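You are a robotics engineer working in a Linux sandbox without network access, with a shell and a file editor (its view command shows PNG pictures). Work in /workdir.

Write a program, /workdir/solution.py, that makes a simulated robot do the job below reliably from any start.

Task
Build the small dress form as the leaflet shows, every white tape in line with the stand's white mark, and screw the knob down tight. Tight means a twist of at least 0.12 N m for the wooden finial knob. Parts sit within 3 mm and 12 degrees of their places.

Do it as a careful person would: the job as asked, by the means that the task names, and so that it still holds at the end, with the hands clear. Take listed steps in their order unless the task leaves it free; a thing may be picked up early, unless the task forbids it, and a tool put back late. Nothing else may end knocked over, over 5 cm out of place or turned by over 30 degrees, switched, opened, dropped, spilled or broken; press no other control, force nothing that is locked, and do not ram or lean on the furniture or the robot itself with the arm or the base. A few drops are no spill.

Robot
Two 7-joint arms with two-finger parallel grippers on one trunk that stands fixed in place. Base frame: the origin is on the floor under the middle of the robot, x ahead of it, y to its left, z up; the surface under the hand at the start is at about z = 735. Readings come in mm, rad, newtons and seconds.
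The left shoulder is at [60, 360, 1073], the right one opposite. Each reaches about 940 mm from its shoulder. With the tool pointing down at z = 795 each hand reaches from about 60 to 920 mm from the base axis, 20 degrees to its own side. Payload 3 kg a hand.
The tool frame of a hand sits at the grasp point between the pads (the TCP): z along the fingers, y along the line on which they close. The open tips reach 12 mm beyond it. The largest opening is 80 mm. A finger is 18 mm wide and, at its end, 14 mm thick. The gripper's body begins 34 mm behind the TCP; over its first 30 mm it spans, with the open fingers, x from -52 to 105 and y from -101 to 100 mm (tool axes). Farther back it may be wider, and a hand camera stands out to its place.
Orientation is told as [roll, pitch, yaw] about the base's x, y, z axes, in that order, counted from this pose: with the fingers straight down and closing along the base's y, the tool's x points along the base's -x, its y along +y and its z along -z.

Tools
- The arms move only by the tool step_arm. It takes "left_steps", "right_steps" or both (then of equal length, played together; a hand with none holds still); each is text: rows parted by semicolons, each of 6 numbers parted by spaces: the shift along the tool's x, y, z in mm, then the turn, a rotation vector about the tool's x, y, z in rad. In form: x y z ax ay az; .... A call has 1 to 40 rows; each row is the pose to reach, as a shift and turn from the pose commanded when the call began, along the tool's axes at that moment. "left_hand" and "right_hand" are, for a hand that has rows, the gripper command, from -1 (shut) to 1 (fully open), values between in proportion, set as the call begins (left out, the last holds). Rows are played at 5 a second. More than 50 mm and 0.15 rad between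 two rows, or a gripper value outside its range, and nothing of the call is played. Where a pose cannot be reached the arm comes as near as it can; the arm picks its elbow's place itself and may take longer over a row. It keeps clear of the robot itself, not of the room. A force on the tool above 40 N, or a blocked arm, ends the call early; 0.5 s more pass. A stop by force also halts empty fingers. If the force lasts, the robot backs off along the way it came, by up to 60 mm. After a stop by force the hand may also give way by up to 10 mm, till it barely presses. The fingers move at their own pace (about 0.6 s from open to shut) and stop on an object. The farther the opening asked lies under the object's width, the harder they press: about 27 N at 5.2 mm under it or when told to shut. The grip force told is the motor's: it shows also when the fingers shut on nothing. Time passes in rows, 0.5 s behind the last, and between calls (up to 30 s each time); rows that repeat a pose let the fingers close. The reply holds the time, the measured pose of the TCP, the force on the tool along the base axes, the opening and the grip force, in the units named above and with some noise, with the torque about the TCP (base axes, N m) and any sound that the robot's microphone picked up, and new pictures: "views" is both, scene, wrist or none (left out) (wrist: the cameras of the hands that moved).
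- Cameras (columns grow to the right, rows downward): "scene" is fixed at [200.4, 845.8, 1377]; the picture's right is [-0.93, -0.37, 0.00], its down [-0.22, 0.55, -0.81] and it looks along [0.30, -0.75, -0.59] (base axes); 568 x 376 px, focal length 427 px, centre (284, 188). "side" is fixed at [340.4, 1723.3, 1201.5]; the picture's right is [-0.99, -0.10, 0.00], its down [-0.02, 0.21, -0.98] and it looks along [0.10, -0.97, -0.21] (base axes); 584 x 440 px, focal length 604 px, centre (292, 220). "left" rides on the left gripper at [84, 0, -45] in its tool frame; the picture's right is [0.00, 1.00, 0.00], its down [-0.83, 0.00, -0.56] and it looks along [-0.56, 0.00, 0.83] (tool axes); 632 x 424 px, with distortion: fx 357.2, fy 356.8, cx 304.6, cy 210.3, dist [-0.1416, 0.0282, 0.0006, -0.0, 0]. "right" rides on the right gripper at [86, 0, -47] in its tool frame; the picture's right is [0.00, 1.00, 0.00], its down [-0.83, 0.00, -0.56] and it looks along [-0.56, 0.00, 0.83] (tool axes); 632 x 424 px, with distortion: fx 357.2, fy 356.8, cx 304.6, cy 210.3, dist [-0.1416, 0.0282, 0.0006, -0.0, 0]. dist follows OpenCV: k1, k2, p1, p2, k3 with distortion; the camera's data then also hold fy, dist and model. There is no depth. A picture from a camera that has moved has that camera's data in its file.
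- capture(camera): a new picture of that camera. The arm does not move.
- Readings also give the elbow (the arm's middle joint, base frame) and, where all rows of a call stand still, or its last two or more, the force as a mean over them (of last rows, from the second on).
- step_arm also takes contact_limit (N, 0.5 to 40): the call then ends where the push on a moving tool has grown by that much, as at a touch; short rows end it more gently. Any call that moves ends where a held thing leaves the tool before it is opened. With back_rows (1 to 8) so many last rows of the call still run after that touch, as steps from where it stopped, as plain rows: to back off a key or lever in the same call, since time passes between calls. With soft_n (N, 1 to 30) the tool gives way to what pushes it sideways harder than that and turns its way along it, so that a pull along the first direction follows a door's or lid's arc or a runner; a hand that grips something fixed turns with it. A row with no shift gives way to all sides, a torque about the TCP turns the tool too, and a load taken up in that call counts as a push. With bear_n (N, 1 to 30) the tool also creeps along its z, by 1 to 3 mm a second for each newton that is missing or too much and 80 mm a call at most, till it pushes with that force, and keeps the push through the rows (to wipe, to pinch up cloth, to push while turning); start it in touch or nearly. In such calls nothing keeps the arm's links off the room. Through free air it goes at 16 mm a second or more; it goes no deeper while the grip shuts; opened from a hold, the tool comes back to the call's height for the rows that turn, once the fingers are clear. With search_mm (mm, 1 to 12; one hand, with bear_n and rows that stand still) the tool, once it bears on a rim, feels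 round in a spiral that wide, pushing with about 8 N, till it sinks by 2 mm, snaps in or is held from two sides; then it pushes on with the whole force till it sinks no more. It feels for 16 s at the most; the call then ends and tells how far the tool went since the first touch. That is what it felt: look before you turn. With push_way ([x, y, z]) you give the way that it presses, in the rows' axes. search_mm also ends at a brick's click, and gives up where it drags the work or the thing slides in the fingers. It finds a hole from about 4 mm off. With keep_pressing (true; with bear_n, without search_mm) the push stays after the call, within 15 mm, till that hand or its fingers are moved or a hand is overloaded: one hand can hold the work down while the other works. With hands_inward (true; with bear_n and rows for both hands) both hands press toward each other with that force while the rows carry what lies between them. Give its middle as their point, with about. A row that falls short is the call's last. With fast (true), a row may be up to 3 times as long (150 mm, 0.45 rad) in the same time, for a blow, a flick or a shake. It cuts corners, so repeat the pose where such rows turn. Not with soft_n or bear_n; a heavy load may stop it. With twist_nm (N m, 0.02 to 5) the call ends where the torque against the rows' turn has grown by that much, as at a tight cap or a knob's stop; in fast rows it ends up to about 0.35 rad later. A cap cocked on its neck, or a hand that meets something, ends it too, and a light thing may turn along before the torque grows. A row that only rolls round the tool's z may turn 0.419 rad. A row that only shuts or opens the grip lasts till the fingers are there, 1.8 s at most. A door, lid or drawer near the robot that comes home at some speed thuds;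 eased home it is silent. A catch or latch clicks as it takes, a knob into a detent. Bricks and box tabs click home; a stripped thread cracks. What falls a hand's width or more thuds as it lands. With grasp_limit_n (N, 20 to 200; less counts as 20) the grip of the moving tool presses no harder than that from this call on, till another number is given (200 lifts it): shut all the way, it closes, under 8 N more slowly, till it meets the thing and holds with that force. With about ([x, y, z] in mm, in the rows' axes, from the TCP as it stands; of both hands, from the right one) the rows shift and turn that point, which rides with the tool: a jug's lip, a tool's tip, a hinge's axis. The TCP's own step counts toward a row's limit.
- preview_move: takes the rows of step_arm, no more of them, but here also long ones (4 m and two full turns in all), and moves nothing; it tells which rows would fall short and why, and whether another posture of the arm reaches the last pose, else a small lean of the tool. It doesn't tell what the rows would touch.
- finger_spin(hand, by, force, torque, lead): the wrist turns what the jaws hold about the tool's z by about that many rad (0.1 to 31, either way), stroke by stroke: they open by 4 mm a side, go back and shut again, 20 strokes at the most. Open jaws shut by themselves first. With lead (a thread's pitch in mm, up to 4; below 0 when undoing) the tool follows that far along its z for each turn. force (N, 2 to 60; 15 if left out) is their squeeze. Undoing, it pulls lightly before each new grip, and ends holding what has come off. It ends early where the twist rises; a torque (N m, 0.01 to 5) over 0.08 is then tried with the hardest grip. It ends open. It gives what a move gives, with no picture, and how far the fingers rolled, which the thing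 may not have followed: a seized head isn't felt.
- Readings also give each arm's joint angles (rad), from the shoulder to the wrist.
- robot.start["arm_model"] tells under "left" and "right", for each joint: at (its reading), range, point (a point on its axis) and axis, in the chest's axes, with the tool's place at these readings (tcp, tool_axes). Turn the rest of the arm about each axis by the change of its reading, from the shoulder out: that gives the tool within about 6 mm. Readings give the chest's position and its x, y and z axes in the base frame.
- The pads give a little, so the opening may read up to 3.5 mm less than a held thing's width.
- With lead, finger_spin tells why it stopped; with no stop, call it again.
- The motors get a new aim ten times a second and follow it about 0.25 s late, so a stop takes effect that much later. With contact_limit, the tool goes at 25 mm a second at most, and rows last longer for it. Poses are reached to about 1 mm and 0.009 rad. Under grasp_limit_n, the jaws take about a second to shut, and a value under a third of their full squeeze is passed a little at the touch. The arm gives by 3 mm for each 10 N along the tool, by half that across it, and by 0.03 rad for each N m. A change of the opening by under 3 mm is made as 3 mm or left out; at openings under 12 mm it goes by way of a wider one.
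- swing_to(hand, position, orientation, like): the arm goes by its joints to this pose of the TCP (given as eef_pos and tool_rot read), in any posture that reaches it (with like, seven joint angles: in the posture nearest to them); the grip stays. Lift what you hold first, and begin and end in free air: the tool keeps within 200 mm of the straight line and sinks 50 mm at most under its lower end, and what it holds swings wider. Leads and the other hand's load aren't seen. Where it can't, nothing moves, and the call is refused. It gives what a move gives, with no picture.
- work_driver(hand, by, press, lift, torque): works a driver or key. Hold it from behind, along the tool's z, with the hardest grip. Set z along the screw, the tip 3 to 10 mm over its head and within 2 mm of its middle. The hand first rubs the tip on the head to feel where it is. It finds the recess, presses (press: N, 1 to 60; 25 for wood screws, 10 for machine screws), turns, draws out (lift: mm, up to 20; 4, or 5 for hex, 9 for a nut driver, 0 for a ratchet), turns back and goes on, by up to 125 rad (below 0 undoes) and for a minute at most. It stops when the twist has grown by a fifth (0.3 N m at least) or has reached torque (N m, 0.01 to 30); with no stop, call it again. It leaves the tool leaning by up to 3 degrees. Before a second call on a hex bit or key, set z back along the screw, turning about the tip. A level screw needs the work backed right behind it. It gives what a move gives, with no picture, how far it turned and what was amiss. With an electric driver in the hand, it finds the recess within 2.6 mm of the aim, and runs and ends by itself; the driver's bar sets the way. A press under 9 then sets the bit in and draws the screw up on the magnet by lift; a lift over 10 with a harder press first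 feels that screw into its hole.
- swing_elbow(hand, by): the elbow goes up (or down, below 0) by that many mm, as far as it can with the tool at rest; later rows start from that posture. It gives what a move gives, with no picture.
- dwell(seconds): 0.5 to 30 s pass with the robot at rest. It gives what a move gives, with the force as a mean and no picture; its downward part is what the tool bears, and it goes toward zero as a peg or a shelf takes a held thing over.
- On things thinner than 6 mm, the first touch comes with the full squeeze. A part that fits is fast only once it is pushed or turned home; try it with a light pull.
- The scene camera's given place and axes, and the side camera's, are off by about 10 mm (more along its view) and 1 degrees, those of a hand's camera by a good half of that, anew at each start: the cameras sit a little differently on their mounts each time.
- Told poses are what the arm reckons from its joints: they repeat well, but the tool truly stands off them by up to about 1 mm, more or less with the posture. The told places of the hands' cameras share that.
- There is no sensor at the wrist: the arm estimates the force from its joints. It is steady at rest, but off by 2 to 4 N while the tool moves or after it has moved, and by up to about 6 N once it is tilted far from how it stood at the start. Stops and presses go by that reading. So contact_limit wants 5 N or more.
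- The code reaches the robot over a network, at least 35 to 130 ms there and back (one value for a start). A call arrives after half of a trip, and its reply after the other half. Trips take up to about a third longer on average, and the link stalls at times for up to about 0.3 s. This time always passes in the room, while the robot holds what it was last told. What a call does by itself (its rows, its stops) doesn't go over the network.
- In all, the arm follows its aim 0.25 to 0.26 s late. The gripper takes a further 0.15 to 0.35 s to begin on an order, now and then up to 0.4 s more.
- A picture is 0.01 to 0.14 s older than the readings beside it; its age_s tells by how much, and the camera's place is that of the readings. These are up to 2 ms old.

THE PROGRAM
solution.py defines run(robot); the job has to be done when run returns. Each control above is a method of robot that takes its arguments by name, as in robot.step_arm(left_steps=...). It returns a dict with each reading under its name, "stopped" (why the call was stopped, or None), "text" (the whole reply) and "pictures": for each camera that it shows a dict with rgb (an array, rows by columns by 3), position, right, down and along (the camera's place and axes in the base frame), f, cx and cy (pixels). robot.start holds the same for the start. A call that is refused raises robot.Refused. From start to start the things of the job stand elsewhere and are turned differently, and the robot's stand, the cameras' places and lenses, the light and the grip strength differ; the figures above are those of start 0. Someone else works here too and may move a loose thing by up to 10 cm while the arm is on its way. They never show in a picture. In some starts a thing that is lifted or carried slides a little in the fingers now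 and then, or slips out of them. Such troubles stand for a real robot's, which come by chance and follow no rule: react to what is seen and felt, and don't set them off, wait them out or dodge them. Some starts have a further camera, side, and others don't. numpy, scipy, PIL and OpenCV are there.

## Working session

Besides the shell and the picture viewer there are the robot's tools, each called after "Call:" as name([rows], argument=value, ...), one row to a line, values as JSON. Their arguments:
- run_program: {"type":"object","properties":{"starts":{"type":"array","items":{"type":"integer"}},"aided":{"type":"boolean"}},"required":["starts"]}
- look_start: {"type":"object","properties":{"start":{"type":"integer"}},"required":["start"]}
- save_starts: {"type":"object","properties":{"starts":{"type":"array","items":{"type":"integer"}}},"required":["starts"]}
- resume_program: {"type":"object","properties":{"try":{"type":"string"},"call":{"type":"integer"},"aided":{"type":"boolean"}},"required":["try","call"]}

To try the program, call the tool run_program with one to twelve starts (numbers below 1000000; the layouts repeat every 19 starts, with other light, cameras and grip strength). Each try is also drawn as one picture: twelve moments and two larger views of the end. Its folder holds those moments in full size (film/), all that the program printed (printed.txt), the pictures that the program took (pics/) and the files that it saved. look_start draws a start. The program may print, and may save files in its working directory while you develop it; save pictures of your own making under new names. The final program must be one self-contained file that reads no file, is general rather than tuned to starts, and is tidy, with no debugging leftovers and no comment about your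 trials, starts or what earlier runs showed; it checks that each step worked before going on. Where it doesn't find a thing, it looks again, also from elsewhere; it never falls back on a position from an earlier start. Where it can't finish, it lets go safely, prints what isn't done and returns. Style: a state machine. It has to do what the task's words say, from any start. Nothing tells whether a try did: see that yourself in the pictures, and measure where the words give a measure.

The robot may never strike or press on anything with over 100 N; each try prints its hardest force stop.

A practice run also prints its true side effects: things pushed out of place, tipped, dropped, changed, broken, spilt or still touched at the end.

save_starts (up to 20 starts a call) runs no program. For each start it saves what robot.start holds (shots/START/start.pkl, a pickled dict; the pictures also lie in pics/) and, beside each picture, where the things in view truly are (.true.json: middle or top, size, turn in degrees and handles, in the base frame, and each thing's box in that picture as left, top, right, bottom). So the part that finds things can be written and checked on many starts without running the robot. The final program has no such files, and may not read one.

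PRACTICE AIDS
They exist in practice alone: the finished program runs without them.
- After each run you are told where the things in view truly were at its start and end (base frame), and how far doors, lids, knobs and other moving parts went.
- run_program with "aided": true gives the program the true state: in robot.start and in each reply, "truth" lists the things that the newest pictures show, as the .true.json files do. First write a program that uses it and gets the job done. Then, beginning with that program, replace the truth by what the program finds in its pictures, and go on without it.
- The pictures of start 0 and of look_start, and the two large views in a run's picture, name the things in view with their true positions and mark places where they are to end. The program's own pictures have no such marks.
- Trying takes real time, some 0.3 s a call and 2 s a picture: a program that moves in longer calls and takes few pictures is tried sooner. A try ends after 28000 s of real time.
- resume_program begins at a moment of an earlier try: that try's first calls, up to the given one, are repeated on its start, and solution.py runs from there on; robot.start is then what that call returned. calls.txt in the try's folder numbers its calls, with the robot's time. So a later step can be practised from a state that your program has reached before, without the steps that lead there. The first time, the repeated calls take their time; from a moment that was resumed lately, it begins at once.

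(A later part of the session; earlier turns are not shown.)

```bash
cd /workdir && cat src/20_vision.py src/30_find.py
```

```text
# ---------------------------------------------------------------- pictures

class View:
    """One picture of a hand camera, with what is needed to measure in it."""

    def __init__(self, picture, camera):
        self.camera, self.rgb = camera, picture["rgb"]
        self.told = frame(picture["position"], np.c_[picture["right"], picture["down"], picture["along"]])
        self.focal = np.array([picture["f"], picture.get("fy", picture["f"])])
        self.centre = np.array([picture["cx"], picture["cy"]])
        self.dist = np.array(picture.get("dist", [0.0] * 5), float)
        self.hidden = np.zeros(self.rgb.shape[:2], np.uint8)
        self.layers = None

    @property
    def pose(self):
        return self.told @ self.camera.correction

    def bare(self, origin=np.eye(4)):
        """The same picture with nothing hidden, measuring in the frame of origin."""
        view = copy.copy(self)
        view.told, view.hidden = inverse(origin) @ self.told, np.zeros_like(self.hidden)
        return view

    def local(self, points):
        pose = self.pose
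        return (points - pose[:3, 3]) @ pose[:3, :3]

    def pixels(self, local):
        xy = local[..., :2] / np.maximum(local[..., 2:], 1.0)
        r2 = np.minimum((xy ** 2).sum(-1, keepdims=True), 2.5)
        k1, k2, p1, p2, k3 = self.dist
        skew = np.array([p2, p1])
        bent = xy * (1 + r2 * (k1 + r2 * (k2 + r2 * k3)) + 2 * (xy @ skew)[..., None]) + r2 * skew
        return bent * self.focal + self.centre

    def project(self, points):
        return self.pixels(self.local(np.asarray(points, float)))

    def rays(self, pixels):
        matrix = np.array([[self.focal[0], 0, self.centre[0]], [0, self.focal[1], self.centre[1]], [0, 0, 1]])
        xy = cv2.undistortPoints(np.array(pixels, float).reshape(-1, 1, 2), matrix, self.dist)[:, 0]
        return np.c_[xy, np.ones(len(xy))] @ self.pose[:3, :3].T

    def on_level(self, pixels, z):
        """Where the pixels' rays meet the level z; rays that point upward end far away."""
        rays, eye = self.rays(pixels), self.pose[:3, 3]
        return eye + rays * ((z - eye[2]) / np.minimum(rays[:, 2], -0.02))[:, None]

    def scale(self, point):
        """Pixels per mm at a point."""
        return self.focal[0] / max(self.local(np.asarray(point, float))[2], 30.0)

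    def hide(self, points, margin=3):
        """Marks the pixels behind a convex body as not to be measured."""
        hull = cv2.convexHull(np.clip(self.project(points), -2000, 2000).astype(np.int32))
        cv2.fillConvexPoly(self.hidden, hull, 1)
        cv2.polylines(self.hidden, [hull], True, 1, 2 * margin)

    def shows(self, pixels, border=3):
        rows, columns = self.hidden.shape
        inside = np.all((pixels >= border) & (pixels < np.array([columns, rows]) - border), -1)
        u, v = np.clip(pixels, 0, [columns - 1, rows - 1]).astype(int).T
        return inside & (self.hidden[v, u] == 0)

    def sample(self, pixels):
        """Lab colour and balanced RGB at an array of pixels."""
        if self.layers is None:
            rgb = cv2.GaussianBlur(self.rgb.astype(np.float32), (0, 0), 0.6) * self.camera.balance
            self.layers = cv2.cvtColor(np.clip(rgb / 255, 0, 1), cv2.COLOR_RGB2Lab), rgb
        if pixels is None:
            return self.layers
        where = np.atleast_3d(pixels).astype(np.float32) if pixels.ndim == 3 else pixels[None].astype(np.float32)
        found = [cv2.remap(layer, where, None, cv2.INTER_LINEAR, borderMode=cv2.BORDER_REPLICATE)
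                 for layer in self.layers]
        return found if pixels.ndim == 3 else [layer[0] for layer in found]


class Camera:
    """What is learnt about a hand camera: its colour balance and how it really sits on its mount."""

    def __init__(self):
        self.correction, self.calibrated = np.eye(4), False
        self.balance = np.ones(3, np.float32)

    def balance_on(self, views):
        """The board is the coolest grey of any size in the pictures."""
        small = [cv2.resize(view.rgb[:300], None, fx=1 / 8, fy=1 / 8, interpolation=cv2.INTER_AREA) for view in views]
        rgb = np.concatenate([image.reshape(-1, 3) for image in small]).astype(float)
        rgb = rgb[(rgb.min(1) > 30) & (rgb.max(1) < 240)]
        tint = np.log(rgb / rgb[:, 1:2])
        warmth = tint[:, 0] - tint[:, 2]
        low, high = np.percentile(warmth, [5, 25])
        self.balance = np.exp(-np.median(tint[(warmth >= low) & (warmth <= high)], 0)).astype(np.float32)
        for view in views:
            view.layers = None


def ramp(value, low, high):
    return np.clip((value - low) / (high - low), 0, 1)


def hue_and_saturation(rgb):
    hsv = cv2.cvtColor(np.atleast_3d(rgb) if rgb.ndim == 3 else rgb[None], cv2.COLOR_RGB2HSV).reshape(rgb.shape)
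    return hsv[..., 0], hsv[..., 1] * hsv[..., 2] / (hsv[..., 2] + 8)


def likeness(rgb, colour):
    """How much colours look like a part's, from 0 to 1. A colour of None is black."""
    hue, saturation = hue_and_saturation(rgb)
    if colour is None:
        return ramp(saturation, 0.45, 0.3)
    wanted, width, palest, richest = colour
    return (ramp(np.abs((hue - wanted + 180) % 360 - 180), 1.6 * width, width)
            * ramp(saturation, 0.6 * palest, 1.2 * palest) * ramp(saturation, richest + 0.08, richest))


# ---------------------------------------------------------------- fitting shapes to pictures

Match = namedtuple("Match", "thing view points normals pixels weights kinds")
FREE = np.array([30, 30, 10, 0.35, 0.35, 1.0])
FLAT = np.array([30, 30, 0.2, 0.002, 0.002, 1.0])
MOUNT = np.array([10, 10, 12, 0.015, 0.015, 0.015])
SQUASH_SPREAD = 0.008
STEPS = np.arange(-20, 21)
SLOPE = np.array([(STEPS - at) * np.exp(-0.5 * ((STEPS - at) / 1.8) ** 2) for at in STEPS[5:-5]]) / 3.24
INSIDE = np.array([(STEPS < at - 1) & (STEPS >= at - 5) for at in STEPS[5:-5]]) / 4.0
OUTSIDE = INSIDE[::-1, ::-1]


class Thing:
    """A shape at a pose. A soft thing in the fingers is squashed along an axis of its own."""

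    def __init__(self, shape, pose, spread=FREE):
        self.shape, self.pose = shape, pose
        self.expected, self.spread = pose, spread
        self.squash, self.expected_squash, self.squash_axis = 0.0, 0.0, None
        self.ignored = []
        self.support, self.matches = 0.0, []

    def stretch(self, points):
        """How far each point moves when the thing is squashed flat."""
        if self.squash_axis is None:
            return np.zeros_like(points)
        return -np.outer((points - self.shape.middle) @ self.squash_axis, self.squash_axis)

    def place(self, points):
        return apply(self.pose, points + self.squash * self.stretch(points))

    @property
    def middle(self):
        return apply(self.pose, self.shape.middle)

    @property
    def hull(self):
        return self.place(self.shape.points)

    def match(self, view, reach):
        """Looks for the shape's edges in the view, up to reach pixels across where they should be."""
        eye = apply(inverse(self.pose), view.pose[:3, 3])
        edges = self.shape.edges(eye, lambda points: view.project(self.place(points)))
        points, ways = np.concatenate([edge.points for edge in edges]), np.concatenate([edge.ways for edge in edges])
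        owners = np.repeat(np.arange(len(edges)), [len(edge.points) for edge in edges])
        kinds = np.array([edge.kind for edge in edges])[owners]
        pixels = view.project(self.place(points))
        along = view.project(self.place(points + 0.02 * ways / norm(ways)[:, None])) - pixels
        normals = along[:, ::-1] * [-1, 1] / (norm(along)[:, None] + 1e-9)
        keep = view.shows(pixels) & ~np.isin(kinds, self.ignored)
        if keep.sum() < 8:
            return None
        points, owners, kinds, pixels, normals = points[keep], owners[keep], kinds[keep], pixels[keep], normals[keep]
        step = max(0.5, reach / 14)
        lab, rgb = view.sample(pixels[:, None] + step * STEPS[:, None] * normals[:, None])
        rise = SLOPE @ lab
        strength = norm(rise * [0.7, 1, 1])
        like = np.concatenate([likeness(rgb[owners == owner], edges[owner].colour) for owner in np.unique(owners)])
        inside, outside = like @ INSIDE.T, like @ OUTSIDE.T
        kind = kinds[:, None]
        strength = np.select([kind == OUTLINE, kind == CREASE, kind == DARK],
                             [strength * (0.2 + inside) * (1.3 - outside) / 1.56, strength * inside,
                              np.maximum(rise[..., 0], 0) * (0.2 + outside)], np.maximum(-rise[..., 0], 0))
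        peaks = (strength[:, 1:-1] >= strength[:, :-2]) & (strength[:, 1:-1] > strength[:, 2:])
        nearness = np.exp(-0.5 * (step * STEPS[6:-6] / reach) ** 2)
        score = np.sqrt(strength[:, 1:-1]) * peaks * nearness
        best, rows = score.argmax(1) + 1, np.arange(len(score))
        pure = np.where(kind >= DARK, np.abs(rise[..., 0]), norm(rise * [0.7, 1, 1]))
        before, peak, after = (pure[rows, best + i] for i in (-1, 0, 1))
        fine = np.clip(0.5 * (after - before) / np.maximum(2 * peak - before - after, 1e-3), -1, 1)
        found = pixels + (step * (STEPS[5:-5][best] + fine))[:, None] * normals
        weights = ramp(strength[rows, best], 0.6, 5.0) * (score.max(1) > 0) * view.shows(found)
        if reach > 4:
            weights *= kinds != CREASE
        return Match(self, view, points, normals, found, weights, kinds)


def misses(match):
    """How far, in pixels, each of the model's edge points is from the edge found for it."""
    return np.einsum("ij,ij->i", match.view.project(match.thing.place(match.points)) - match.pixels, match.normals)


def adjust(matches, things, cameras, tolerance):
    """One robust Gauss-Newton step on the things' poses and squash and on the cameras' mounts."""
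    first = {id(item): 7 * i for i, item in enumerate([*things, *cameras])}
    hessian, slope = np.zeros((7 * len(first),) * 2), np.zeros(7 * len(first))
    for item in [*things, *cameras]:
        if isinstance(item, Camera):
            drift, spread = np.r_[offset(item.correction, np.eye(4)), 0], MOUNT
        else:
            drift, spread = np.r_[offset(item.pose, item.expected), item.squash - item.expected_squash], item.spread
        own, stiffness = first[id(item)] + np.arange(7), np.r_[spread, SQUASH_SPREAD] ** -2.0
        hessian[own, own] += stiffness
        slope[own] += stiffness * drift
    for match in matches:
        thing, view, miss = match.thing, match.view, misses(match)
        world = thing.place(match.points)
        local = view.local(world)
        here = view.pixels(local)
        pull = np.stack([((view.pixels(local + 0.01 * axis) - here) * match.normals).sum(1) / 0.01
                         for axis in np.eye(3)], 1)
        push = pull @ view.pose[:3, :3].T
        blocks = [push, np.cross(world - thing.pose[:3, 3], push),
                  (push * (thing.stretch(match.points) @ thing.pose[:3, :3].T)).sum(1)]
        own = first[id(thing)] + np.arange(7)
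        if id(view.camera) in first:
            axes = view.camera.correction[:3, :3].T
            blocks += [-pull @ axes, -np.cross(local, pull) @ axes]
            own = np.r_[own, first[id(view.camera)] + np.arange(6)]
        jacobian = np.column_stack(blocks)
        weights = match.weights / (1 + (miss / tolerance) ** 2) ** 2 / (2 * tolerance) ** 2
        hessian[np.ix_(own, own)] += jacobian.T @ (jacobian * weights[:, None])
        slope[own] += jacobian.T @ (weights * miss)
    step = -np.linalg.solve(hessian, slope)
    for item in [*things, *cameras]:
        own = step[first[id(item)]:][:7]
        if isinstance(item, Camera):
            item.correction = nudged(item.correction, own)
        else:
            item.pose, item.squash = nudged(item.pose, own), np.clip(item.squash + own[6], 0, 0.45)


def fit(sightings, reach, cameras=()):
    """Fits things to the views that show them, from up to reach mm off; sightings are (thing, view) pairs.

    Each thing's support becomes the share of its edge points that lie on an edge in the pictures.
    """
    things = list({id(thing): thing for thing, _ in sightings}.values())
    spans = [max(reach * view.scale(thing.middle), 2.0) for thing, view in sightings]
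    levels = int(np.ceil(np.log(max(spans) / 2) / np.log(1.6)))
    for level in [0, *range(levels + 1), levels]:
        now = [max(span / 1.6 ** level, 2.0) for span in spans]
        matches = [match for (thing, view), span in zip(sightings, now) if (match := thing.match(view, span))]
        for _ in range(3):
            adjust(matches, things, cameras, 0.45 * np.median(now))
    for thing in things:
        thing.matches = [match for match in matches if match.thing is thing]
        scores = [(np.sqrt(m.weights) * ramp(np.abs(misses(m)), 1.8, 0.9))[m.kinds != CREASE] for m in thing.matches]
        thing.support = np.concatenate(scores).mean() if sum(map(len, scores)) >= 12 else 0.0


# ---------------------------------------------------------------- finding things

CELL, LEVEL = 2.5, BOARD_Z + 15
GRID_X, GRID_Y = np.arange(180, 950, CELL), np.arange(-900, 900, CELL)
GRID = np.stack(np.meshgrid(GRID_X, GRID_Y, indexing="ij"), -1)


def from_above(view, z):
    """The view's colours laid out on the level z over GRID, and where it shows that level."""
    points = np.dstack([GRID, np.full(GRID.shape[:2], z)])
    local = view.local(points)
    pixels = view.pixels(local)
    seen = view.shows(pixels.reshape(-1, 2), 1).reshape(GRID.shape[:2])
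    seen &= (norm(local[..., :2]) < 1.4 * local[..., 2]) & (norm(local) < 2.0 * (view.pose[2, 3] - z))
    return view.sample(pixels)[1], seen


def band_mean(values, seen, inner, outer):
    """Mean of the seen cells between two radii round each cell, and the share of them that is seen."""
    reach = int(outer / CELL)
    radius = CELL * np.hypot(*np.mgrid[-reach:reach + 1, -reach:reach + 1])
    kernel = ((radius >= inner) & (radius <= outer)).astype(np.float32)
    share = cv2.filter2D(seen.astype(np.float32), -1, kernel / kernel.sum())
    return cv2.filter2D((values * seen).astype(np.float32), -1, kernel / kernel.sum()) / (share + 1e-3), share


def guesses(view, level, shape, allowed, most=3):
    """Rough poses of blobs that have the shape's colour and size, the likeliest first."""
    rgb, seen = level
    length, width = shape.size[:2]
    if shape.colour is None:
        grey = rgb.max(-1)
        like = ramp(grey / np.median(grey[seen & allowed]), 0.8, 0.5) * likeness(rgb, None)
    else:
        like = likeness(rgb, shape.colour)
    body, share = band_mean(like, seen, 0.3 * width * (shape.colour is None), 0.45 * width)
    score = body - band_mean(like, seen, 0.5 * length + 8, 0.5 * length + 18)[0]
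    if shape is NECK:
        wall = band_mean(rgb[..., 1], seen, 8, 12)[0]
        hole = ramp(band_mean(rgb[..., 1], seen, 0, 4)[0] / (wall + 1), 0.9, 0.4)
        score = 0.5 * score + hole * band_mean(like, seen, 8, 12)[0]
    score = cv2.GaussianBlur(score * (share > 0.7) * allowed, (0, 0), 0.12 * width / CELL)
    for _ in range(most):
        peak = np.unravel_index(score.argmax(), score.shape)
        if score[peak] < 0.22:
            return
        near = norm(GRID - GRID[peak]) < 0.5 * length + 12
        score[near] = 0
        centre, yaw = GRID[peak], 0.0
        if shape.taped:
            mass = (like * seen)[near] + 1e-6
            centre = np.average(GRID[near], 0, mass)
            axis = np.linalg.eigh(np.cov(GRID[near].T, aweights=mass))[1][:, 1]
            yaw = np.arctan2(axis[1], axis[0])
        middle = view.on_level(view.project([*centre, LEVEL]), BOARD_Z + 0.6 * shape.height)[0]
        yield upright([*middle[:2], BOARD_Z], yaw)


def tape_contrast(thing, view):
    """How much whiter it is where the tape should be than beside it."""
    spots = thing.shape.tape + np.array([[x, y, 0] for x in (0, -8, 8) for y in (-1.5, 0, 1.5)])
    pixels = view.project(thing.place(spots))
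    if not view.shows(pixels).all():
        return 0.0
    white = view.sample(pixels)[1].min(1).reshape(3, 3).mean(1)
    return float(1 - white[1:].max() / (white[0] + 1))


def turned(thing, yaw):
    """The thing turned about its middle."""
    centre = frame(thing.shape.middle)
    return Thing(thing.shape, thing.pose @ centre @ upright((0, 0, 0), yaw) @ inverse(centre), thing.spread)


def best_taped(options, views):
    """Of several poses of a thing, the one that puts its tape on white."""
    return max(options, key=lambda option: sum(tape_contrast(option, view) for view in views))


def locate(shape, pose, views, reach, spread=FLAT):
    """Fits the shape to the views from a rough pose."""
    thing = Thing(shape, pose, spread)
    fit([(thing, view) for view in views], reach)
    if shape.tape is not None:
        thing = best_taped([turned(thing, yaw * DEGREE) for yaw in range(0, 360, 180 if shape.taped else 3)], views)
        fit([(thing, view) for view in views], 4)
    return thing


def in_sight(view, point):
    return view.shows(view.project([point]), 8)[0] and norm(view.local(point)) < 2.0 * (view.pose[2, 3] - point[2])


def find_board(views):
    """Pose of the middle of the grey board, with its length along y."""
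    grey, count = np.zeros((2, *GRID.shape[:2]), np.float32)
    for view in views:
        rgb, seen = from_above(view, BOARD_Z)
        rgb = cv2.blur(rgb, (3, 3)) + 1
        grey += seen * ramp(np.abs(np.log(rgb[..., 0] / rgb[..., 2]) - 0.01), 0.11, 0.04) * (rgb[..., 1] > 40)
        count += seen
    grey /= np.maximum(count, 1)
    best = None
    for yaw in np.arange(-12, 13, 1.0) * DEGREE:
        steps = CELL * np.arange(-110, 111), CELL * np.arange(-205, 206)
        local = np.abs(np.stack(np.meshgrid(*steps, indexing="ij"), -1) @ turn(yaw * UP)[:2, :2])
        outside = (local - BOARD_SIZE / 2).max(-1)
        kernel = np.where(outside < 0, np.where(outside > -25, 1.0, 0.2), -1.0 * (outside < 25))
        score = cv2.filter2D(grey, -1, kernel.astype(np.float32), borderType=cv2.BORDER_CONSTANT)
        peak = np.unravel_index(score.argmax(), score.shape)
        if best is None or score[peak] > best[0]:
            best = score[peak], upright([*GRID[peak], BOARD_Z], yaw)
    return best[1]


def beyond(board, xy):
    """How far points are outside the board's edge; negative on the board."""
    return (np.abs((np.asarray(xy) - board[:2, 3]) @ board[:2, :2]) - BOARD_SIZE / 2).max(-1)


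def find_leaflet(views, board, things):
    """Points on the leaflet, which leans back from the front of the print that is seen behind the board."""
    local = (GRID - board[:2, 3]) @ board[:2, :2]
    behind = (local[..., 0] > BOARD_SIZE[0] / 2 + 12) & (np.abs(local[..., 1]) < BOARD_SIZE[1] / 2 + 40)
    for thing in things:
        behind &= norm(GRID - thing.middle[:2]) > thing.shape.size[0] / 2 + 25
    ink = np.zeros(GRID.shape[:2], bool)
    for view in views:
        rgb, seen = from_above(view, TABLE_Z)
        image = np.clip(rgb, 0, 255).astype(np.uint8)
        darker = (1 - (image + 1.0) / (cv2.medianBlur(image, 21) + 1.0)).max(-1) > 0.25
        ink |= darker & behind & (cv2.erode(seen.astype(np.uint8), np.ones((5, 5), np.uint8)) > 0)
    count, labels = cv2.connectedComponents(cv2.dilate(ink.astype(np.uint8), np.ones((17, 17), np.uint8)))
    sizes = np.bincount(labels[ink], minlength=count)
    if sizes.max() < 150:
        return np.empty((0, 3))
    cells = np.argwhere(ink & (labels == sizes.argmax()))[:, ::-1].astype(np.int32)
    sheet = cv2.fillConvexPoly(np.zeros(ink.shape, np.uint8), cv2.convexHull(cells), 1)
    sheet = cv2.dilate(sheet, np.ones((7, 13), np.uint8))
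    front = [(GRID_X[sheet[:, j].argmax()], GRID_Y[j]) for j in np.flatnonzero(sheet.any(0))[::5]]
    return np.array([[x + 0.45 * rise, y, TABLE_Z + rise] for x, y in front for rise in range(0, 281, 14)])


def colour_share(thing, view):
    """How much of the thing's top, or of its side if the top glares, has its colour."""
    skin = thing.shape.skin[[-1, len(thing.shape.skin) // 2], ::3] * [0.75, 0.75, 1]
    return likeness(view.sample(view.project(thing.place(skin)))[1], thing.shape.colour).mean(1).max()


def merit(thing, views):
    """How well a fitted thing agrees with the views, from 0 to 1."""
    return thing.support * min(1.0, 0.3 + np.mean([colour_share(thing, view) for view in views]))


def sightings_in(views, shapes, allowed):
    """Every likely place of each shape in each view, as (view, thing) pairs."""
    found = []
    for view in views:
        level = from_above(view, LEVEL)
        found += [(view, locate(shape, pose, [view], 10))
                  for shape in shapes for pose in guesses(view, level, shape, allowed)]
    return [(view, thing) for view, thing in found if merit(thing, [view]) > 0.4]


def agree(sightings):
    """For each shape the sightings of the place that the views speak for most; no two share a place."""
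    groups = []
    for view, thing in sightings:
        group = [(other_view, other) for other_view, other in sightings
                 if other.shape is thing.shape and apart(other.pose, thing.pose) < 30]
        views = {seen_in for seen_in, _ in sightings if in_sight(seen_in, thing.middle)} | {view}
        total = sum(merit(other, [other_view]) ** 3 for other_view, other in group)
        groups.append((total / (len(views) + 0.5), merit(thing, [view]), thing, group))
    chosen = {}
    for _, _, thing, group in sorted(groups, key=lambda entry: entry[:2], reverse=True):
        if thing.shape not in chosen and all(apart(thing.pose, other.pose) > 22 for other, _ in chosen.values()):
            chosen[thing.shape] = thing, group
    return chosen


def lies_flat(pose):
    return tilt_of(pose) < 4 * DEGREE and abs(pose[2, 3] - BOARD_Z) < 2.5


def resolve(chosen, cameras=()):
    """Fits each thing to the views of the camera that saw it most, together with the mounts of these cameras."""
    things, matches, pairs = [], [], []
    for best, group in chosen.values():
        if best.shape.tape is not None:
            best = best_taped([other for _, other in group], [view for view, _ in group])
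            group = [(view, other) for view, other in group
                     if abs(wrap(yaw_of(other.pose) - yaw_of(best.pose))) < 15 * DEGREE]
        thing = Thing(best.shape, best.pose, FLAT)
        things.append(thing)
        camera = Counter(view.camera for view, _ in group).most_common(1)[0][0]
        for view, other in group:
            if view.camera is camera:
                matches += [match._replace(thing=thing, points=apply(spin_between(other, best), match.points))
                            for match in other.matches]
                pairs.append((thing, view))
    if not things:
        return {}
    for tolerance in (20, 12, 7, 4, 2, 1, 1):
        adjust(matches, things, cameras, tolerance)
    for thing in things:
        if thing.shape in ORDER[:-1]:
            flat, free = Thing(thing.shape, thing.pose, FLAT), Thing(thing.shape, thing.pose)
            for trial in (flat, free):
                fit([(trial, view) for other, view in pairs if other is thing], 4)
            if not lies_flat(free.pose) and free.support > max(0.5, flat.support + 0.05):
                thing.pose, thing.spread = free.pose, FREE
    fit(pairs, 2, cameras)
    return {thing.shape: thing for thing in things}


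def spin_between(thing, other):
    """The turn about its axis that tells two fits of a round thing apart; none for a thing with a front."""
    return upright((0, 0, 0), (thing.shape.tape is None) * (yaw_of(thing.pose) - yaw_of(other.pose)))


def find_bare_stand(views, allowed):
    shape = Stand()
    stand = resolve(agree(sightings_in(views, [shape], allowed))).get(shape)
    return stand and locate(shape, stand.pose, [view for view in views if in_sight(view, stand.middle)], 3)


def find_loaded_stand(views, allowed, shape, last_pose):
    """The stand under its parts, which may hide the mark; it is tried at several angles in each likely place."""
    places, best = [last_pose], None
    for view in views:
        places += [pose for pose in guesses(view, from_above(view, LEVEL), shape, allowed, 1)
                   if all(apart(pose, other) > 8 for other in places)]
    for spin, place in itertools.product((0, 30, -30, 60, -60), places):
        stand = Thing(shape, upright(place[:3, 3], yaw_of(last_pose) + spin * DEGREE), FLAT)
        pairs = [(stand, view) for view in views if in_sight(view, stand.middle)]
        if pairs:
            fit(pairs, 12)
            best = stand if stand.support > (best.support if best else 0.55) else best
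        if best and best.support > 0.72:
            break
    return best


def refit(thing, view, reach):
    """The loose thing as a close view shows it, flat on the board unless it clearly isn't."""
    free = Thing(thing.shape, thing.pose, FLAT if thing.shape is KNOB else FREE)
    fit([(free, view)], reach)
    flat = Thing(thing.shape, upright([*free.pose[:2, 3], BOARD_Z], yaw_of(free.pose)), FLAT)
    fit([(flat, view)], 3)
    return flat if flat.support > free.support - 0.12 else free


STEADY = np.array([1.0, 0.6, 0.7, 0.04, 0.025, 0.03])
SLIDING = np.array([8, 0.6, 8, 0.04, 0.3, 0.03])
SLIDES = [(0, 0, 0), (0, 8, 0), (9, 0, 0), (-9, 0, 0), (0, 0, 0.35), (0, 0, -0.35), (0, 6, 0.7), (0, 6, -0.7)]


def fit_in_hand(shape, pose, view, width, spread, ignored=()):
    """Fits the held thing in the tool's frame, centred between the pads and squashed to their width."""
    thing = Thing(shape, shifted(pose, [0, -apply(pose, shape.middle)[1], 0]), spread)
    thing.ignored = ignored
    if shape is KNOB:
        for body in finger_bodies(width):
            view.hide(body, 4)
    if shape.soft:
        thing.squash = thing.expected_squash = max(0.0, 1 - (width + 1.4) / np.ptp(thing.hull[:, 1]))
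        thing.squash_axis = thing.pose[1, :3]
    fit([(thing, view)], 3 if spread is STEADY else 6)
    return thing


def find_in_hand(shape, expected, view, width):
    """The held thing in the tool's frame; it may have slid along the pads or turned between them."""
    best = fit_in_hand(shape, expected, view, width, STEADY)
    for along, down, pitch in SLIDES:
        if best.support < 0.75:
            guess = frame((along, 0, down), turn([0, pitch, 0])) @ expected
            thing = fit_in_hand(shape, guess, view, width, SLIDING)
            best = thing if thing.support > best.support + 0.08 else best
    return best
```

```bash
cd /workdir && cat src/40_arm.py src/50_plan.py
```

```text
# ---------------------------------------------------------------- arms

TRAVEL_Z, PARK_Z = 1090.0, 1280.0
ROW_SHIFT, ROW_TURN, ROWS_A_CALL = 45.0, 0.135, 22
CAMERA_PLACE = np.array([85.0, 0.0, -47.0])
WRIST_INWARD = np.array([1.57, 1.57, 0.75])
REACHED = np.array([2, 2, 2, 0.02, 0.02, 0.02])
GENTLE_GRIP_N, FULL_GRIP_N = 20, 200


class Setback(Exception):
    """A step didn't go as it should."""


def way(start, goal, pace=ROW_SHIFT):
    """Poses a row apart on the straight way from start to goal."""
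    step = offset(goal, start)
    count = int(max(norm(step[:3]) / pace, norm(step[3:]) / ROW_TURN)) + 1
    return [nudged(start, share * step) for share in np.arange(1, count + 1) / count]


def aloft(pose):
    """The pose, raised if need be to the height that clears the rod."""
    return at_height(pose, max(pose[2, 3], TRAVEL_Z))


def balls(points, radius):
    return np.c_[points, np.full(len(points), radius)]


class Chain:
    """The joints of an arm, to rehearse moves with."""

    def __init__(self, start, hand):
        model = start["arm_model"][hand]
        chest = frame(start["chest position"], np.array(start["chest axes"]).T)
        self.at, self.limits = np.array(model["at"]), np.array(model["range"])
        self.points, self.axes = apply(chest, model["point"]), np.array(model["axis"]) @ chest[:3, :3].T
        self.tool = chest @ frame(model["tcp"], np.array(model["tool_axes"]).T)
        self.shoulder = self.points[0]

    def forward(self, joints):
        """A point on each joint's axis, the axes and the tool's pose."""
        moved, points, axes = np.eye(4), [], []
        for point, axis, angle in zip(self.points, self.axes, joints - self.at):
            points.append(apply(moved, point))
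            axes.append(moved[:3, :3] @ axis)
            spin = turn(axis * angle)
            moved = moved @ frame(point - spin @ point, spin)
        return np.array(points), np.array(axes), moved @ self.tool

    def toward(self, joints, pose, free=np.ones(7)):
        """The joints after a row to this pose; like the robot's, they move as little as they can."""
        for _ in range(2):
            points, axes, tool = self.forward(joints)
            jacobian = np.c_[np.cross(axes, tool[:3, 3] - points) / 1000, axes].T * free
            miss = offset(pose, tool) * [1e-3, 1e-3, 1e-3, 1, 1, 1]
            joints = joints + jacobian.T @ np.linalg.solve(jacobian @ jacobian.T + 1e-5 * np.eye(6), miss)
            joints = np.clip(joints, *self.limits.T)
        return joints

    def posture(self, pose):
        """Joints that hold the tool at a pose, pointing down or level, with the elbow straight up."""
        joints, middle = self.at * [0, 1, 0, 1, 0, 1, 1], self.limits[6].mean()
        level = pose[2, 2] > -0.2
        heading = pose[:3, 3] - 200 * level * pose[:3, 2] - self.shoulder
        joints[0] = np.arctan2(heading[1], heading[0]) * self.axes[0, 2]
        if level:
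            inward = np.sign(np.cross(heading, pose[:3, 2]) @ self.axes[0])
            joints[4:] = WRIST_INWARD * [inward, 1, inward]
        else:
            twist = yaw_of(pose @ inverse(self.forward(joints)[2])) * self.axes[6, 2]
            joints[6] = np.clip(middle + wrap(joints[6] + twist - middle), *self.limits[6])
        for step in way(self.forward(joints)[2], pose, 80) + [pose]:
            joints = self.toward(joints, step, free=np.arange(7) != 2)
        return joints

    def journey(self, joints, start, goals):
        """The joints, each with the pose that they are meant to reach, on the way from start through the goals.

        Like Arm.travel, the way leads straight up and by a swing to over the first goal; then it goes straight.
        """
        for pose in way(start, aloft(start)):
            joints = self.toward(joints, pose)
            yield joints, pose
        start = aloft(goals[0])
        swung = self.posture(start)
        yield swung, start
        for share in np.arange(0.1, 1, 0.1):
            yield joints + share * (swung - joints), None
        joints = swung
        for last, goal in zip([start, *goals], goals):
            for pose in way(last, goal):
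                joints = self.toward(joints, pose)
                yield joints, pose

    def links(self, joints):
        """Balls (x, y, z, radius) round the elbow, the forearm and the wrist, and the tool's pose."""
        points, axes, tool = self.forward(joints)
        elbow, wrist = points[3], points[5]
        fork = wrist + 0.3 * (elbow - wrist)
        rods = [(elbow, fork, 6, 68), (*apply(tool, [[0, 0, -135], [0, 0, -235]]), 4, 58)]
        rods += [(point - 68 * axis, point + 68 * axis, 4, radius)
                 for point, axis, radius in ((elbow, axes[3], 65), (fork, axes[5], 55), (wrist, axes[5], 62))]
        return np.concatenate([balls(np.linspace(a, b, count), radius) for a, b, count, radius in rods]), tool


def finger_bodies(width):
    """Corners of the pads and of the slanted fingers behind them, in the tool's frame."""
    for side in (1, -1):
        yield box((-9, 9), (side * width / 2, side * (width / 2 + 14)), (-8, 12))
        yield np.r_[box((-9, 9), (side * width / 2, side * (width / 2 + 14)), (-8,)),
                    box((-11, 11), (side * (width / 2 + 4), side * (width / 2 + 28)), (-36,))]


class Arm:
    """An arm with its gripper and its camera, and its latest readings."""

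    def __init__(self, robot, hand):
        self.robot, self.hand, self.side = robot, hand, 1 if hand == "left" else -1
        self.chain, self.camera = Chain(robot.start, hand), Camera()
        self.read(robot.start)
        self.rest_y = self.side * 400

    def read(self, reply):
        """Takes the readings of a reply; tells why the call was stopped, if it was."""
        roll, pitch, yaw = reply[self.hand + "_tool_rot"]
        self.pose = tool_pose(reply[self.hand + "_eef_pos"], yaw, pitch, roll)
        self.joints, self.width = np.array(reply[self.hand + "_joint angles"]), reply[self.hand + "_width"]
        self.force, self.torque = (np.array(reply[self.hand + name]) for name in ("_wrist_force", "_wrist_torque"))
        return reply["stopped"]

    def play(self, poses, opening=None, **options):
        """Plays a row to each pose; tells why the arm was stopped, if it was."""
        if opening is not None:
            options[self.hand + "_hand"] = float(np.clip(opening / 40 - 1, -1, 1))
        origin = self.pose
        for first in range(0, len(poses), ROWS_A_CALL):
            steps = [offset(inverse(origin) @ pose, np.eye(4)) for pose in poses[first:first + ROWS_A_CALL]]
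            rows = "; ".join(" ".join(f"{value:.5f}" for value in step) for step in steps)
            stopped = self.read(self.robot.step_arm(**{self.hand + "_steps": rows}, **options))
            if stopped:
                return stopped
            origin = poses[first + len(steps) - 1]
        return None

    def check_arrival(self, goal, stopped):
        miss = offset(self.pose, goal)
        if stopped or norm(miss[:3]) > 12 or norm(miss[3:]) > 0.08:
            raise Setback(f"the {self.hand} arm didn't get where it should: {stopped or 'out of reach'}")

    def move(self, goal, pace=ROW_SHIFT, **options):
        """Goes straight to a pose that is meant to be free."""
        self.check_arrival(goal, self.play(way(self.pose, goal, pace) + [goal], **options))

    def travel(self, goal, **options):
        """Goes up, swings across in a good posture and comes down to a pose."""
        if self.pose[2, 3] < TRAVEL_Z - 3:
            self.move(aloft(self.pose))
        above, joints = aloft(goal), self.chain.posture(aloft(goal))
        if np.abs(joints - self.joints).max() > 0.03:
            angles = Rotation.from_matrix(above[:3, :3] @ TOOL_DOWN).as_euler("xyz")
            reply = self.robot.swing_to(hand=self.hand, position=above[:3, 3].tolist(),
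                                        orientation=angles.tolist(), like=joints.tolist())
            self.check_arrival(above, self.read(reply))
            note('swing', np.abs(joints - self.joints).max(), offset(self.pose, above))  #dbg
        if goal[2, 3] < TRAVEL_Z or options:
            self.move(goal, **options)

    def feel(self, goal, limit, pace=4.0):
        """Goes slowly toward a pose; tells whether it touched something."""
        return bool(self.play(way(self.pose, goal, pace), contact_limit=limit))

    def roll(self, angle, **options):
        """Turns the tool about its own z in ten rows."""
        return self.play([self.pose @ upright((0, 0, 0), step) for step in np.arange(1, 11) / 10 * angle], **options)

    def set_fingers(self, opening, rows=3, **options):
        return self.play([self.pose] * rows, opening, **options)

    def shut(self, force=GENTLE_GRIP_N):
        return self.set_fingers(0, rows=8, grasp_limit_n=force)

    @property
    def rest(self):
        return tool_pose((450, self.rest_y, PARK_Z), -self.side * np.pi / 2)

    def park(self):
        self.travel(self.rest)

    def look(self):
        view = View(self.robot.capture(camera=self.hand)["pictures"][self.hand], self.camera)
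        for body in finger_bodies(self.width):
            view.hide(apply(self.pose, body), 4 if self.camera.calibrated else 25)
        return view

    def vantage(self, x, y, yaw, pitch, roll=0.0):
        """The tool's pose that puts the camera high over (x, y); the angles are mirrored for the right arm."""
        pose = tool_pose((x, y, 1207), self.side * yaw * DEGREE, pitch * DEGREE, self.side * roll * DEGREE)
        return pose @ frame(-CAMERA_PLACE)


# ---------------------------------------------------------------- planning

Plan = namedtuple("Plan", "arm shape grip opening direct")
Hold = namedtuple("Hold", "arm grip")
PALM = [box((-52, 40), (-101, 101), (-130, -34)), box((40, 105), (-28, 28), (-110, -34))]
GRIP_HEIGHT = {COLUMN: 31.0, KNOB: 19.0}
WALL_GAP = 175.0
OUTWARD_YAW = 80 * DEGREE
PITCH_RANGE = np.array([-17, 40]) * DEGREE
WAIST_Z = SEAT[SLICES[3]] + 10


class Surroundings:
    """What an arm has to keep clear of: balls (x, y, z, radius), the table and the wall on the right."""

    def __init__(self, board, obstacles):
        self.board, self.obstacles = board, np.concatenate(obstacles)
        self.wall_y = board[1, 3] - BOARD_SIZE[1] / 2 - WALL_GAP

    def height(self, points):
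        """How far the lowest of the points is over the board or the table."""
        return (points[:, 2] - np.where(beyond(self.board, points[:, :2]) < 25, BOARD_Z, TABLE_Z)).min()

    def hand_room(self, pose, opening):
        """The least room round the hand, beyond what it needs."""
        near = self.obstacles[norm(self.obstacles[:, :3] - pose[:3, 3]) < 260 + self.obstacles[:, 3]]
        local, room = apply(inverse(pose), near[:, :3]), 50.0
        for bodies, needed in ((PALM, 4), (finger_bodies(opening), 1.5)):
            for body in bodies:
                gaps = np.maximum(body.min(0) - local, local - body.max(0)).max(1) - near[:, 3]
                room = gaps.min(initial=room + needed) - needed
        palm = apply(pose, np.concatenate(PALM))
        return min(room, 3 * (self.height(palm) - 3), palm[:, 1].min() - self.wall_y)

    def link_room(self, links):
        gaps = norm(links[:, None, :3] - self.obstacles[:, :3]) - self.obstacles[:, 3] - links[:, 3:]
        return min(gaps.min(), (links[:, 1] - links[:, 3]).min() - self.wall_y,
                   (links[:, 2] - links[:, 3]).min() - BOARD_Z)

    def rehearse(self, arm, trips, opening):
        """How awkward it is to make these trips, each a list of poses, in turn; infinite if it can't be done."""
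        chain, start, joints, room, slack = arm.chain, arm.pose, arm.joints, 50.0, 1.0
        for goals in trips:
            for joints, pose in chain.journey(joints, start, goals):
                links, tool = chain.links(joints)
                room = min(room, self.hand_room(tool, opening), self.link_room(links))
                slack = min(slack, np.abs(joints[:, None] - chain.limits).min(), joints[3] - 0.45)
                if room < 0 or slack < 0.06 or (pose is not None and norm(offset(tool, pose) / REACHED) > 1):
                    return np.inf
            start = goals[-1]
        return crowding(room) + 3 * ramp(slack, 0.45, 0.0) ** 2


def crowding(room):
    return 3 * ramp(room, 25, 0) ** 2


def downhill(thing):
    """The thing with its x axis pointing down its slope, if it is round and so has no front."""
    if thing.shape.taped or tilt_of(thing.pose) < 2 * DEGREE:
        return thing
    spin = np.arctan2(-thing.pose[2, 1], -thing.pose[2, 0])
    return Thing(thing.shape, thing.pose @ upright((0, 0, 0), spin), thing.spread)


def grips(shape, direct):
    """Tool poses in the shape's frame that hold it, each with an opening and a cost.

    Direct ones let the part go onto the rod in the camera's sight; the others only serve to move it aside.
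    """
    spins = (0, 180) if shape.taped and direct else range(0, 360, 30)
    pitches = (0, 14, 28, 40, 54, -16) if not direct else (0,) if shape is KNOB else (0, 14)
    backs = (0,) if not shape.taped else (6,) if direct else (0, 12, -12)
    for spin, pitch, back, play in itertools.product(spins, pitches, backs, (12, 6)):
        grip = tool_pose((0, shape.middle[1], GRIP_HEIGHT.get(shape, 13.5)), spin * DEGREE)
        grip = grip @ frame((-back, 0, 0), turn([0, pitch * DEGREE, 0]))
        opening = np.ptp(apply(inverse(grip), shape.points)[:, 1]) + play
        if opening <= 80 and not (back and spin % 180):
            slant = shape.taped * (abs(np.sin(spin * DEGREE)) + 4 * (spin % 90 > 0))
            yield grip, opening, abs(pitch) / 14 + abs(back) / 4 + slant + (play < 12)


def clear_of_table(thing, grip, opening, surroundings):
    """The tool's pose for a grip, raised until the fingertips clear the table, and by how much."""
    pose = thing.pose @ grip
    tips = apply(pose, np.concatenate(list(finger_bodies(opening))))
    rise = max(0.0, 1.5 - surroundings.height(tips))
    return shifted(pose, rise * thing.pose[:3, 2] / max(thing.pose[2, 2], 0.5)), rise


def over_rod(arm, shape, grip, stand, gap):
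    """The tool's pose that holds a part upright and in line with the stand, its foot gap mm over the rod."""
    yaw = yaw_of(stand.pose) if shape.taped else -arm.side * OUTWARD_YAW - yaw_of(grip @ frame(axes=TOOL_DOWN))
    return upright([*stand.pose[:2, 3], TIP_Z + gap], yaw) @ grip


def plan_pick(thing, stand, surroundings, direct, failed):
    """The least awkward way to take a thing, and with direct to bring it over the rod; None if there is none."""
    options = []
    for arm, around in surroundings.items():
        stretch = ramp(norm(thing.pose[:2, 3] - arm.chain.shoulder[:2]), 450, 850)
        for grip, opening, cost in grips(thing.shape, direct):
            pose, rise = clear_of_table(thing, grip, opening, around)
            room = around.hand_room(pose, opening)
            tried = sum(arm is other and norm(offset(pose, earlier) / [20, 20, 20, 0.2, 0.2, 0.4]) < 1
                        for other, earlier in failed)
            if room > 0 and rise < 7:
                options.append((cost + stretch + rise / 2 + 4 * tried, crowding(room), pose,
                                Plan(arm, thing.shape, grip, opening, direct)))
    best, lowest = None, np.inf
    for cost, at_least, pose, plan in sorted(options, key=lambda option: option[0] + option[1]):
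        if cost + at_least >= lowest:
            break
        then = over_rod(plan.arm, thing.shape, plan.grip, stand, 20) if direct else plan.arm.rest
        cost += surroundings[plan.arm].rehearse(plan.arm, [[pose], [then]], plan.opening)
        if cost < lowest:
            best, lowest = plan, cost
    return best


def standing_grip(held):
    """The tool's pose over a spot on which it stands the held part, as nearly upright as the hand's bulk allows."""
    grip = inverse(held.pose)
    pitch = np.arcsin(grip[2, 0])
    grip = grip @ frame(axes=turn([0, np.clip(pitch, *PITCH_RANGE) - pitch, 0]))
    return shifted(grip, -apply(grip, held.hull)[:, 2].min() * UP)


def plan_set_down(arm, held, surroundings):
    """The tool's pose that stands the held part on a roomy spot of the board; None if there is none."""
    grip = standing_grip(held)
    spots = apply(surroundings.board, box(range(-120, 121, 30), range(-380, 381, 20), (0,)))
    x, y, z, radius = surroundings.obstacles.T
    gaps = np.hypot(spots[:, :1] - x, spots[:, 1:2] - y) - radius - 80 * ((z > BOARD_Z + 70) & (z < TRAVEL_Z))
    room = gaps[:, z < TRAVEL_Z].min(1)
    worth = np.minimum(room, 100) - np.abs(norm(spots[:, :2] - arm.chain.shoulder[:2]) - 520) / 5
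    for index in np.argsort(-worth)[:60:4]:
        for yaw in (-80, -30, -130, 20):
            pose = upright(spots[index], arm.side * yaw * DEGREE - yaw_of(grip @ frame(axes=TOOL_DOWN))) @ grip
            if room[index] > 50 and surroundings.rehearse(arm, [[pose]], min(arm.width + 25, 80)) < 3:
                return pose
    return None


def way_to_waist(pose, short=0):
    """The poses by which a hand comes to the form's waist: high up, beside the form, and round the waist."""
    beside = pose @ frame((0, 0, -90))
    return [at_height(beside, TRAVEL_Z + 50), beside, pose @ frame((0, 0, -short))]


def plan_hold(stand, surroundings, failed):
    """The least awkward way to hold the form by its waist from the side; None if there is none.

    The pads are best put on its flanks: on its front and back they may shove the thin slice askew.
    """
    options = []
    for arm, spin, skew in itertools.product(surroundings, range(0, 360, 90), (0, 12, -12)):
        on_flanks = spin % 180 > 0
        grip = tool_pose((0, 0, WAIST_Z), (spin + skew) * DEGREE, 89 * DEGREE) @ frame((0, 0, -4 if on_flanks else -14))
        pose = stand.pose @ grip
        tried = sum(arm is other and norm(offset(pose, earlier)[3:]) < 0.1 for other, earlier in failed)
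        options.append((1 + arm.side * pose[1, 2] + 6 * (not on_flanks) + abs(skew) / 5 + 4 * tried, Hold(arm, grip)))
    best, lowest = None, np.inf
    for cost, hold in sorted(options, key=lambda option: option[0]):
        if cost < lowest:
            cost += surroundings[hold.arm].rehearse(hold.arm, [way_to_waist(stand.pose @ hold.grip, 20)], 80)
            best, lowest = (hold, cost) if cost < lowest else (best, lowest)
    return best
```

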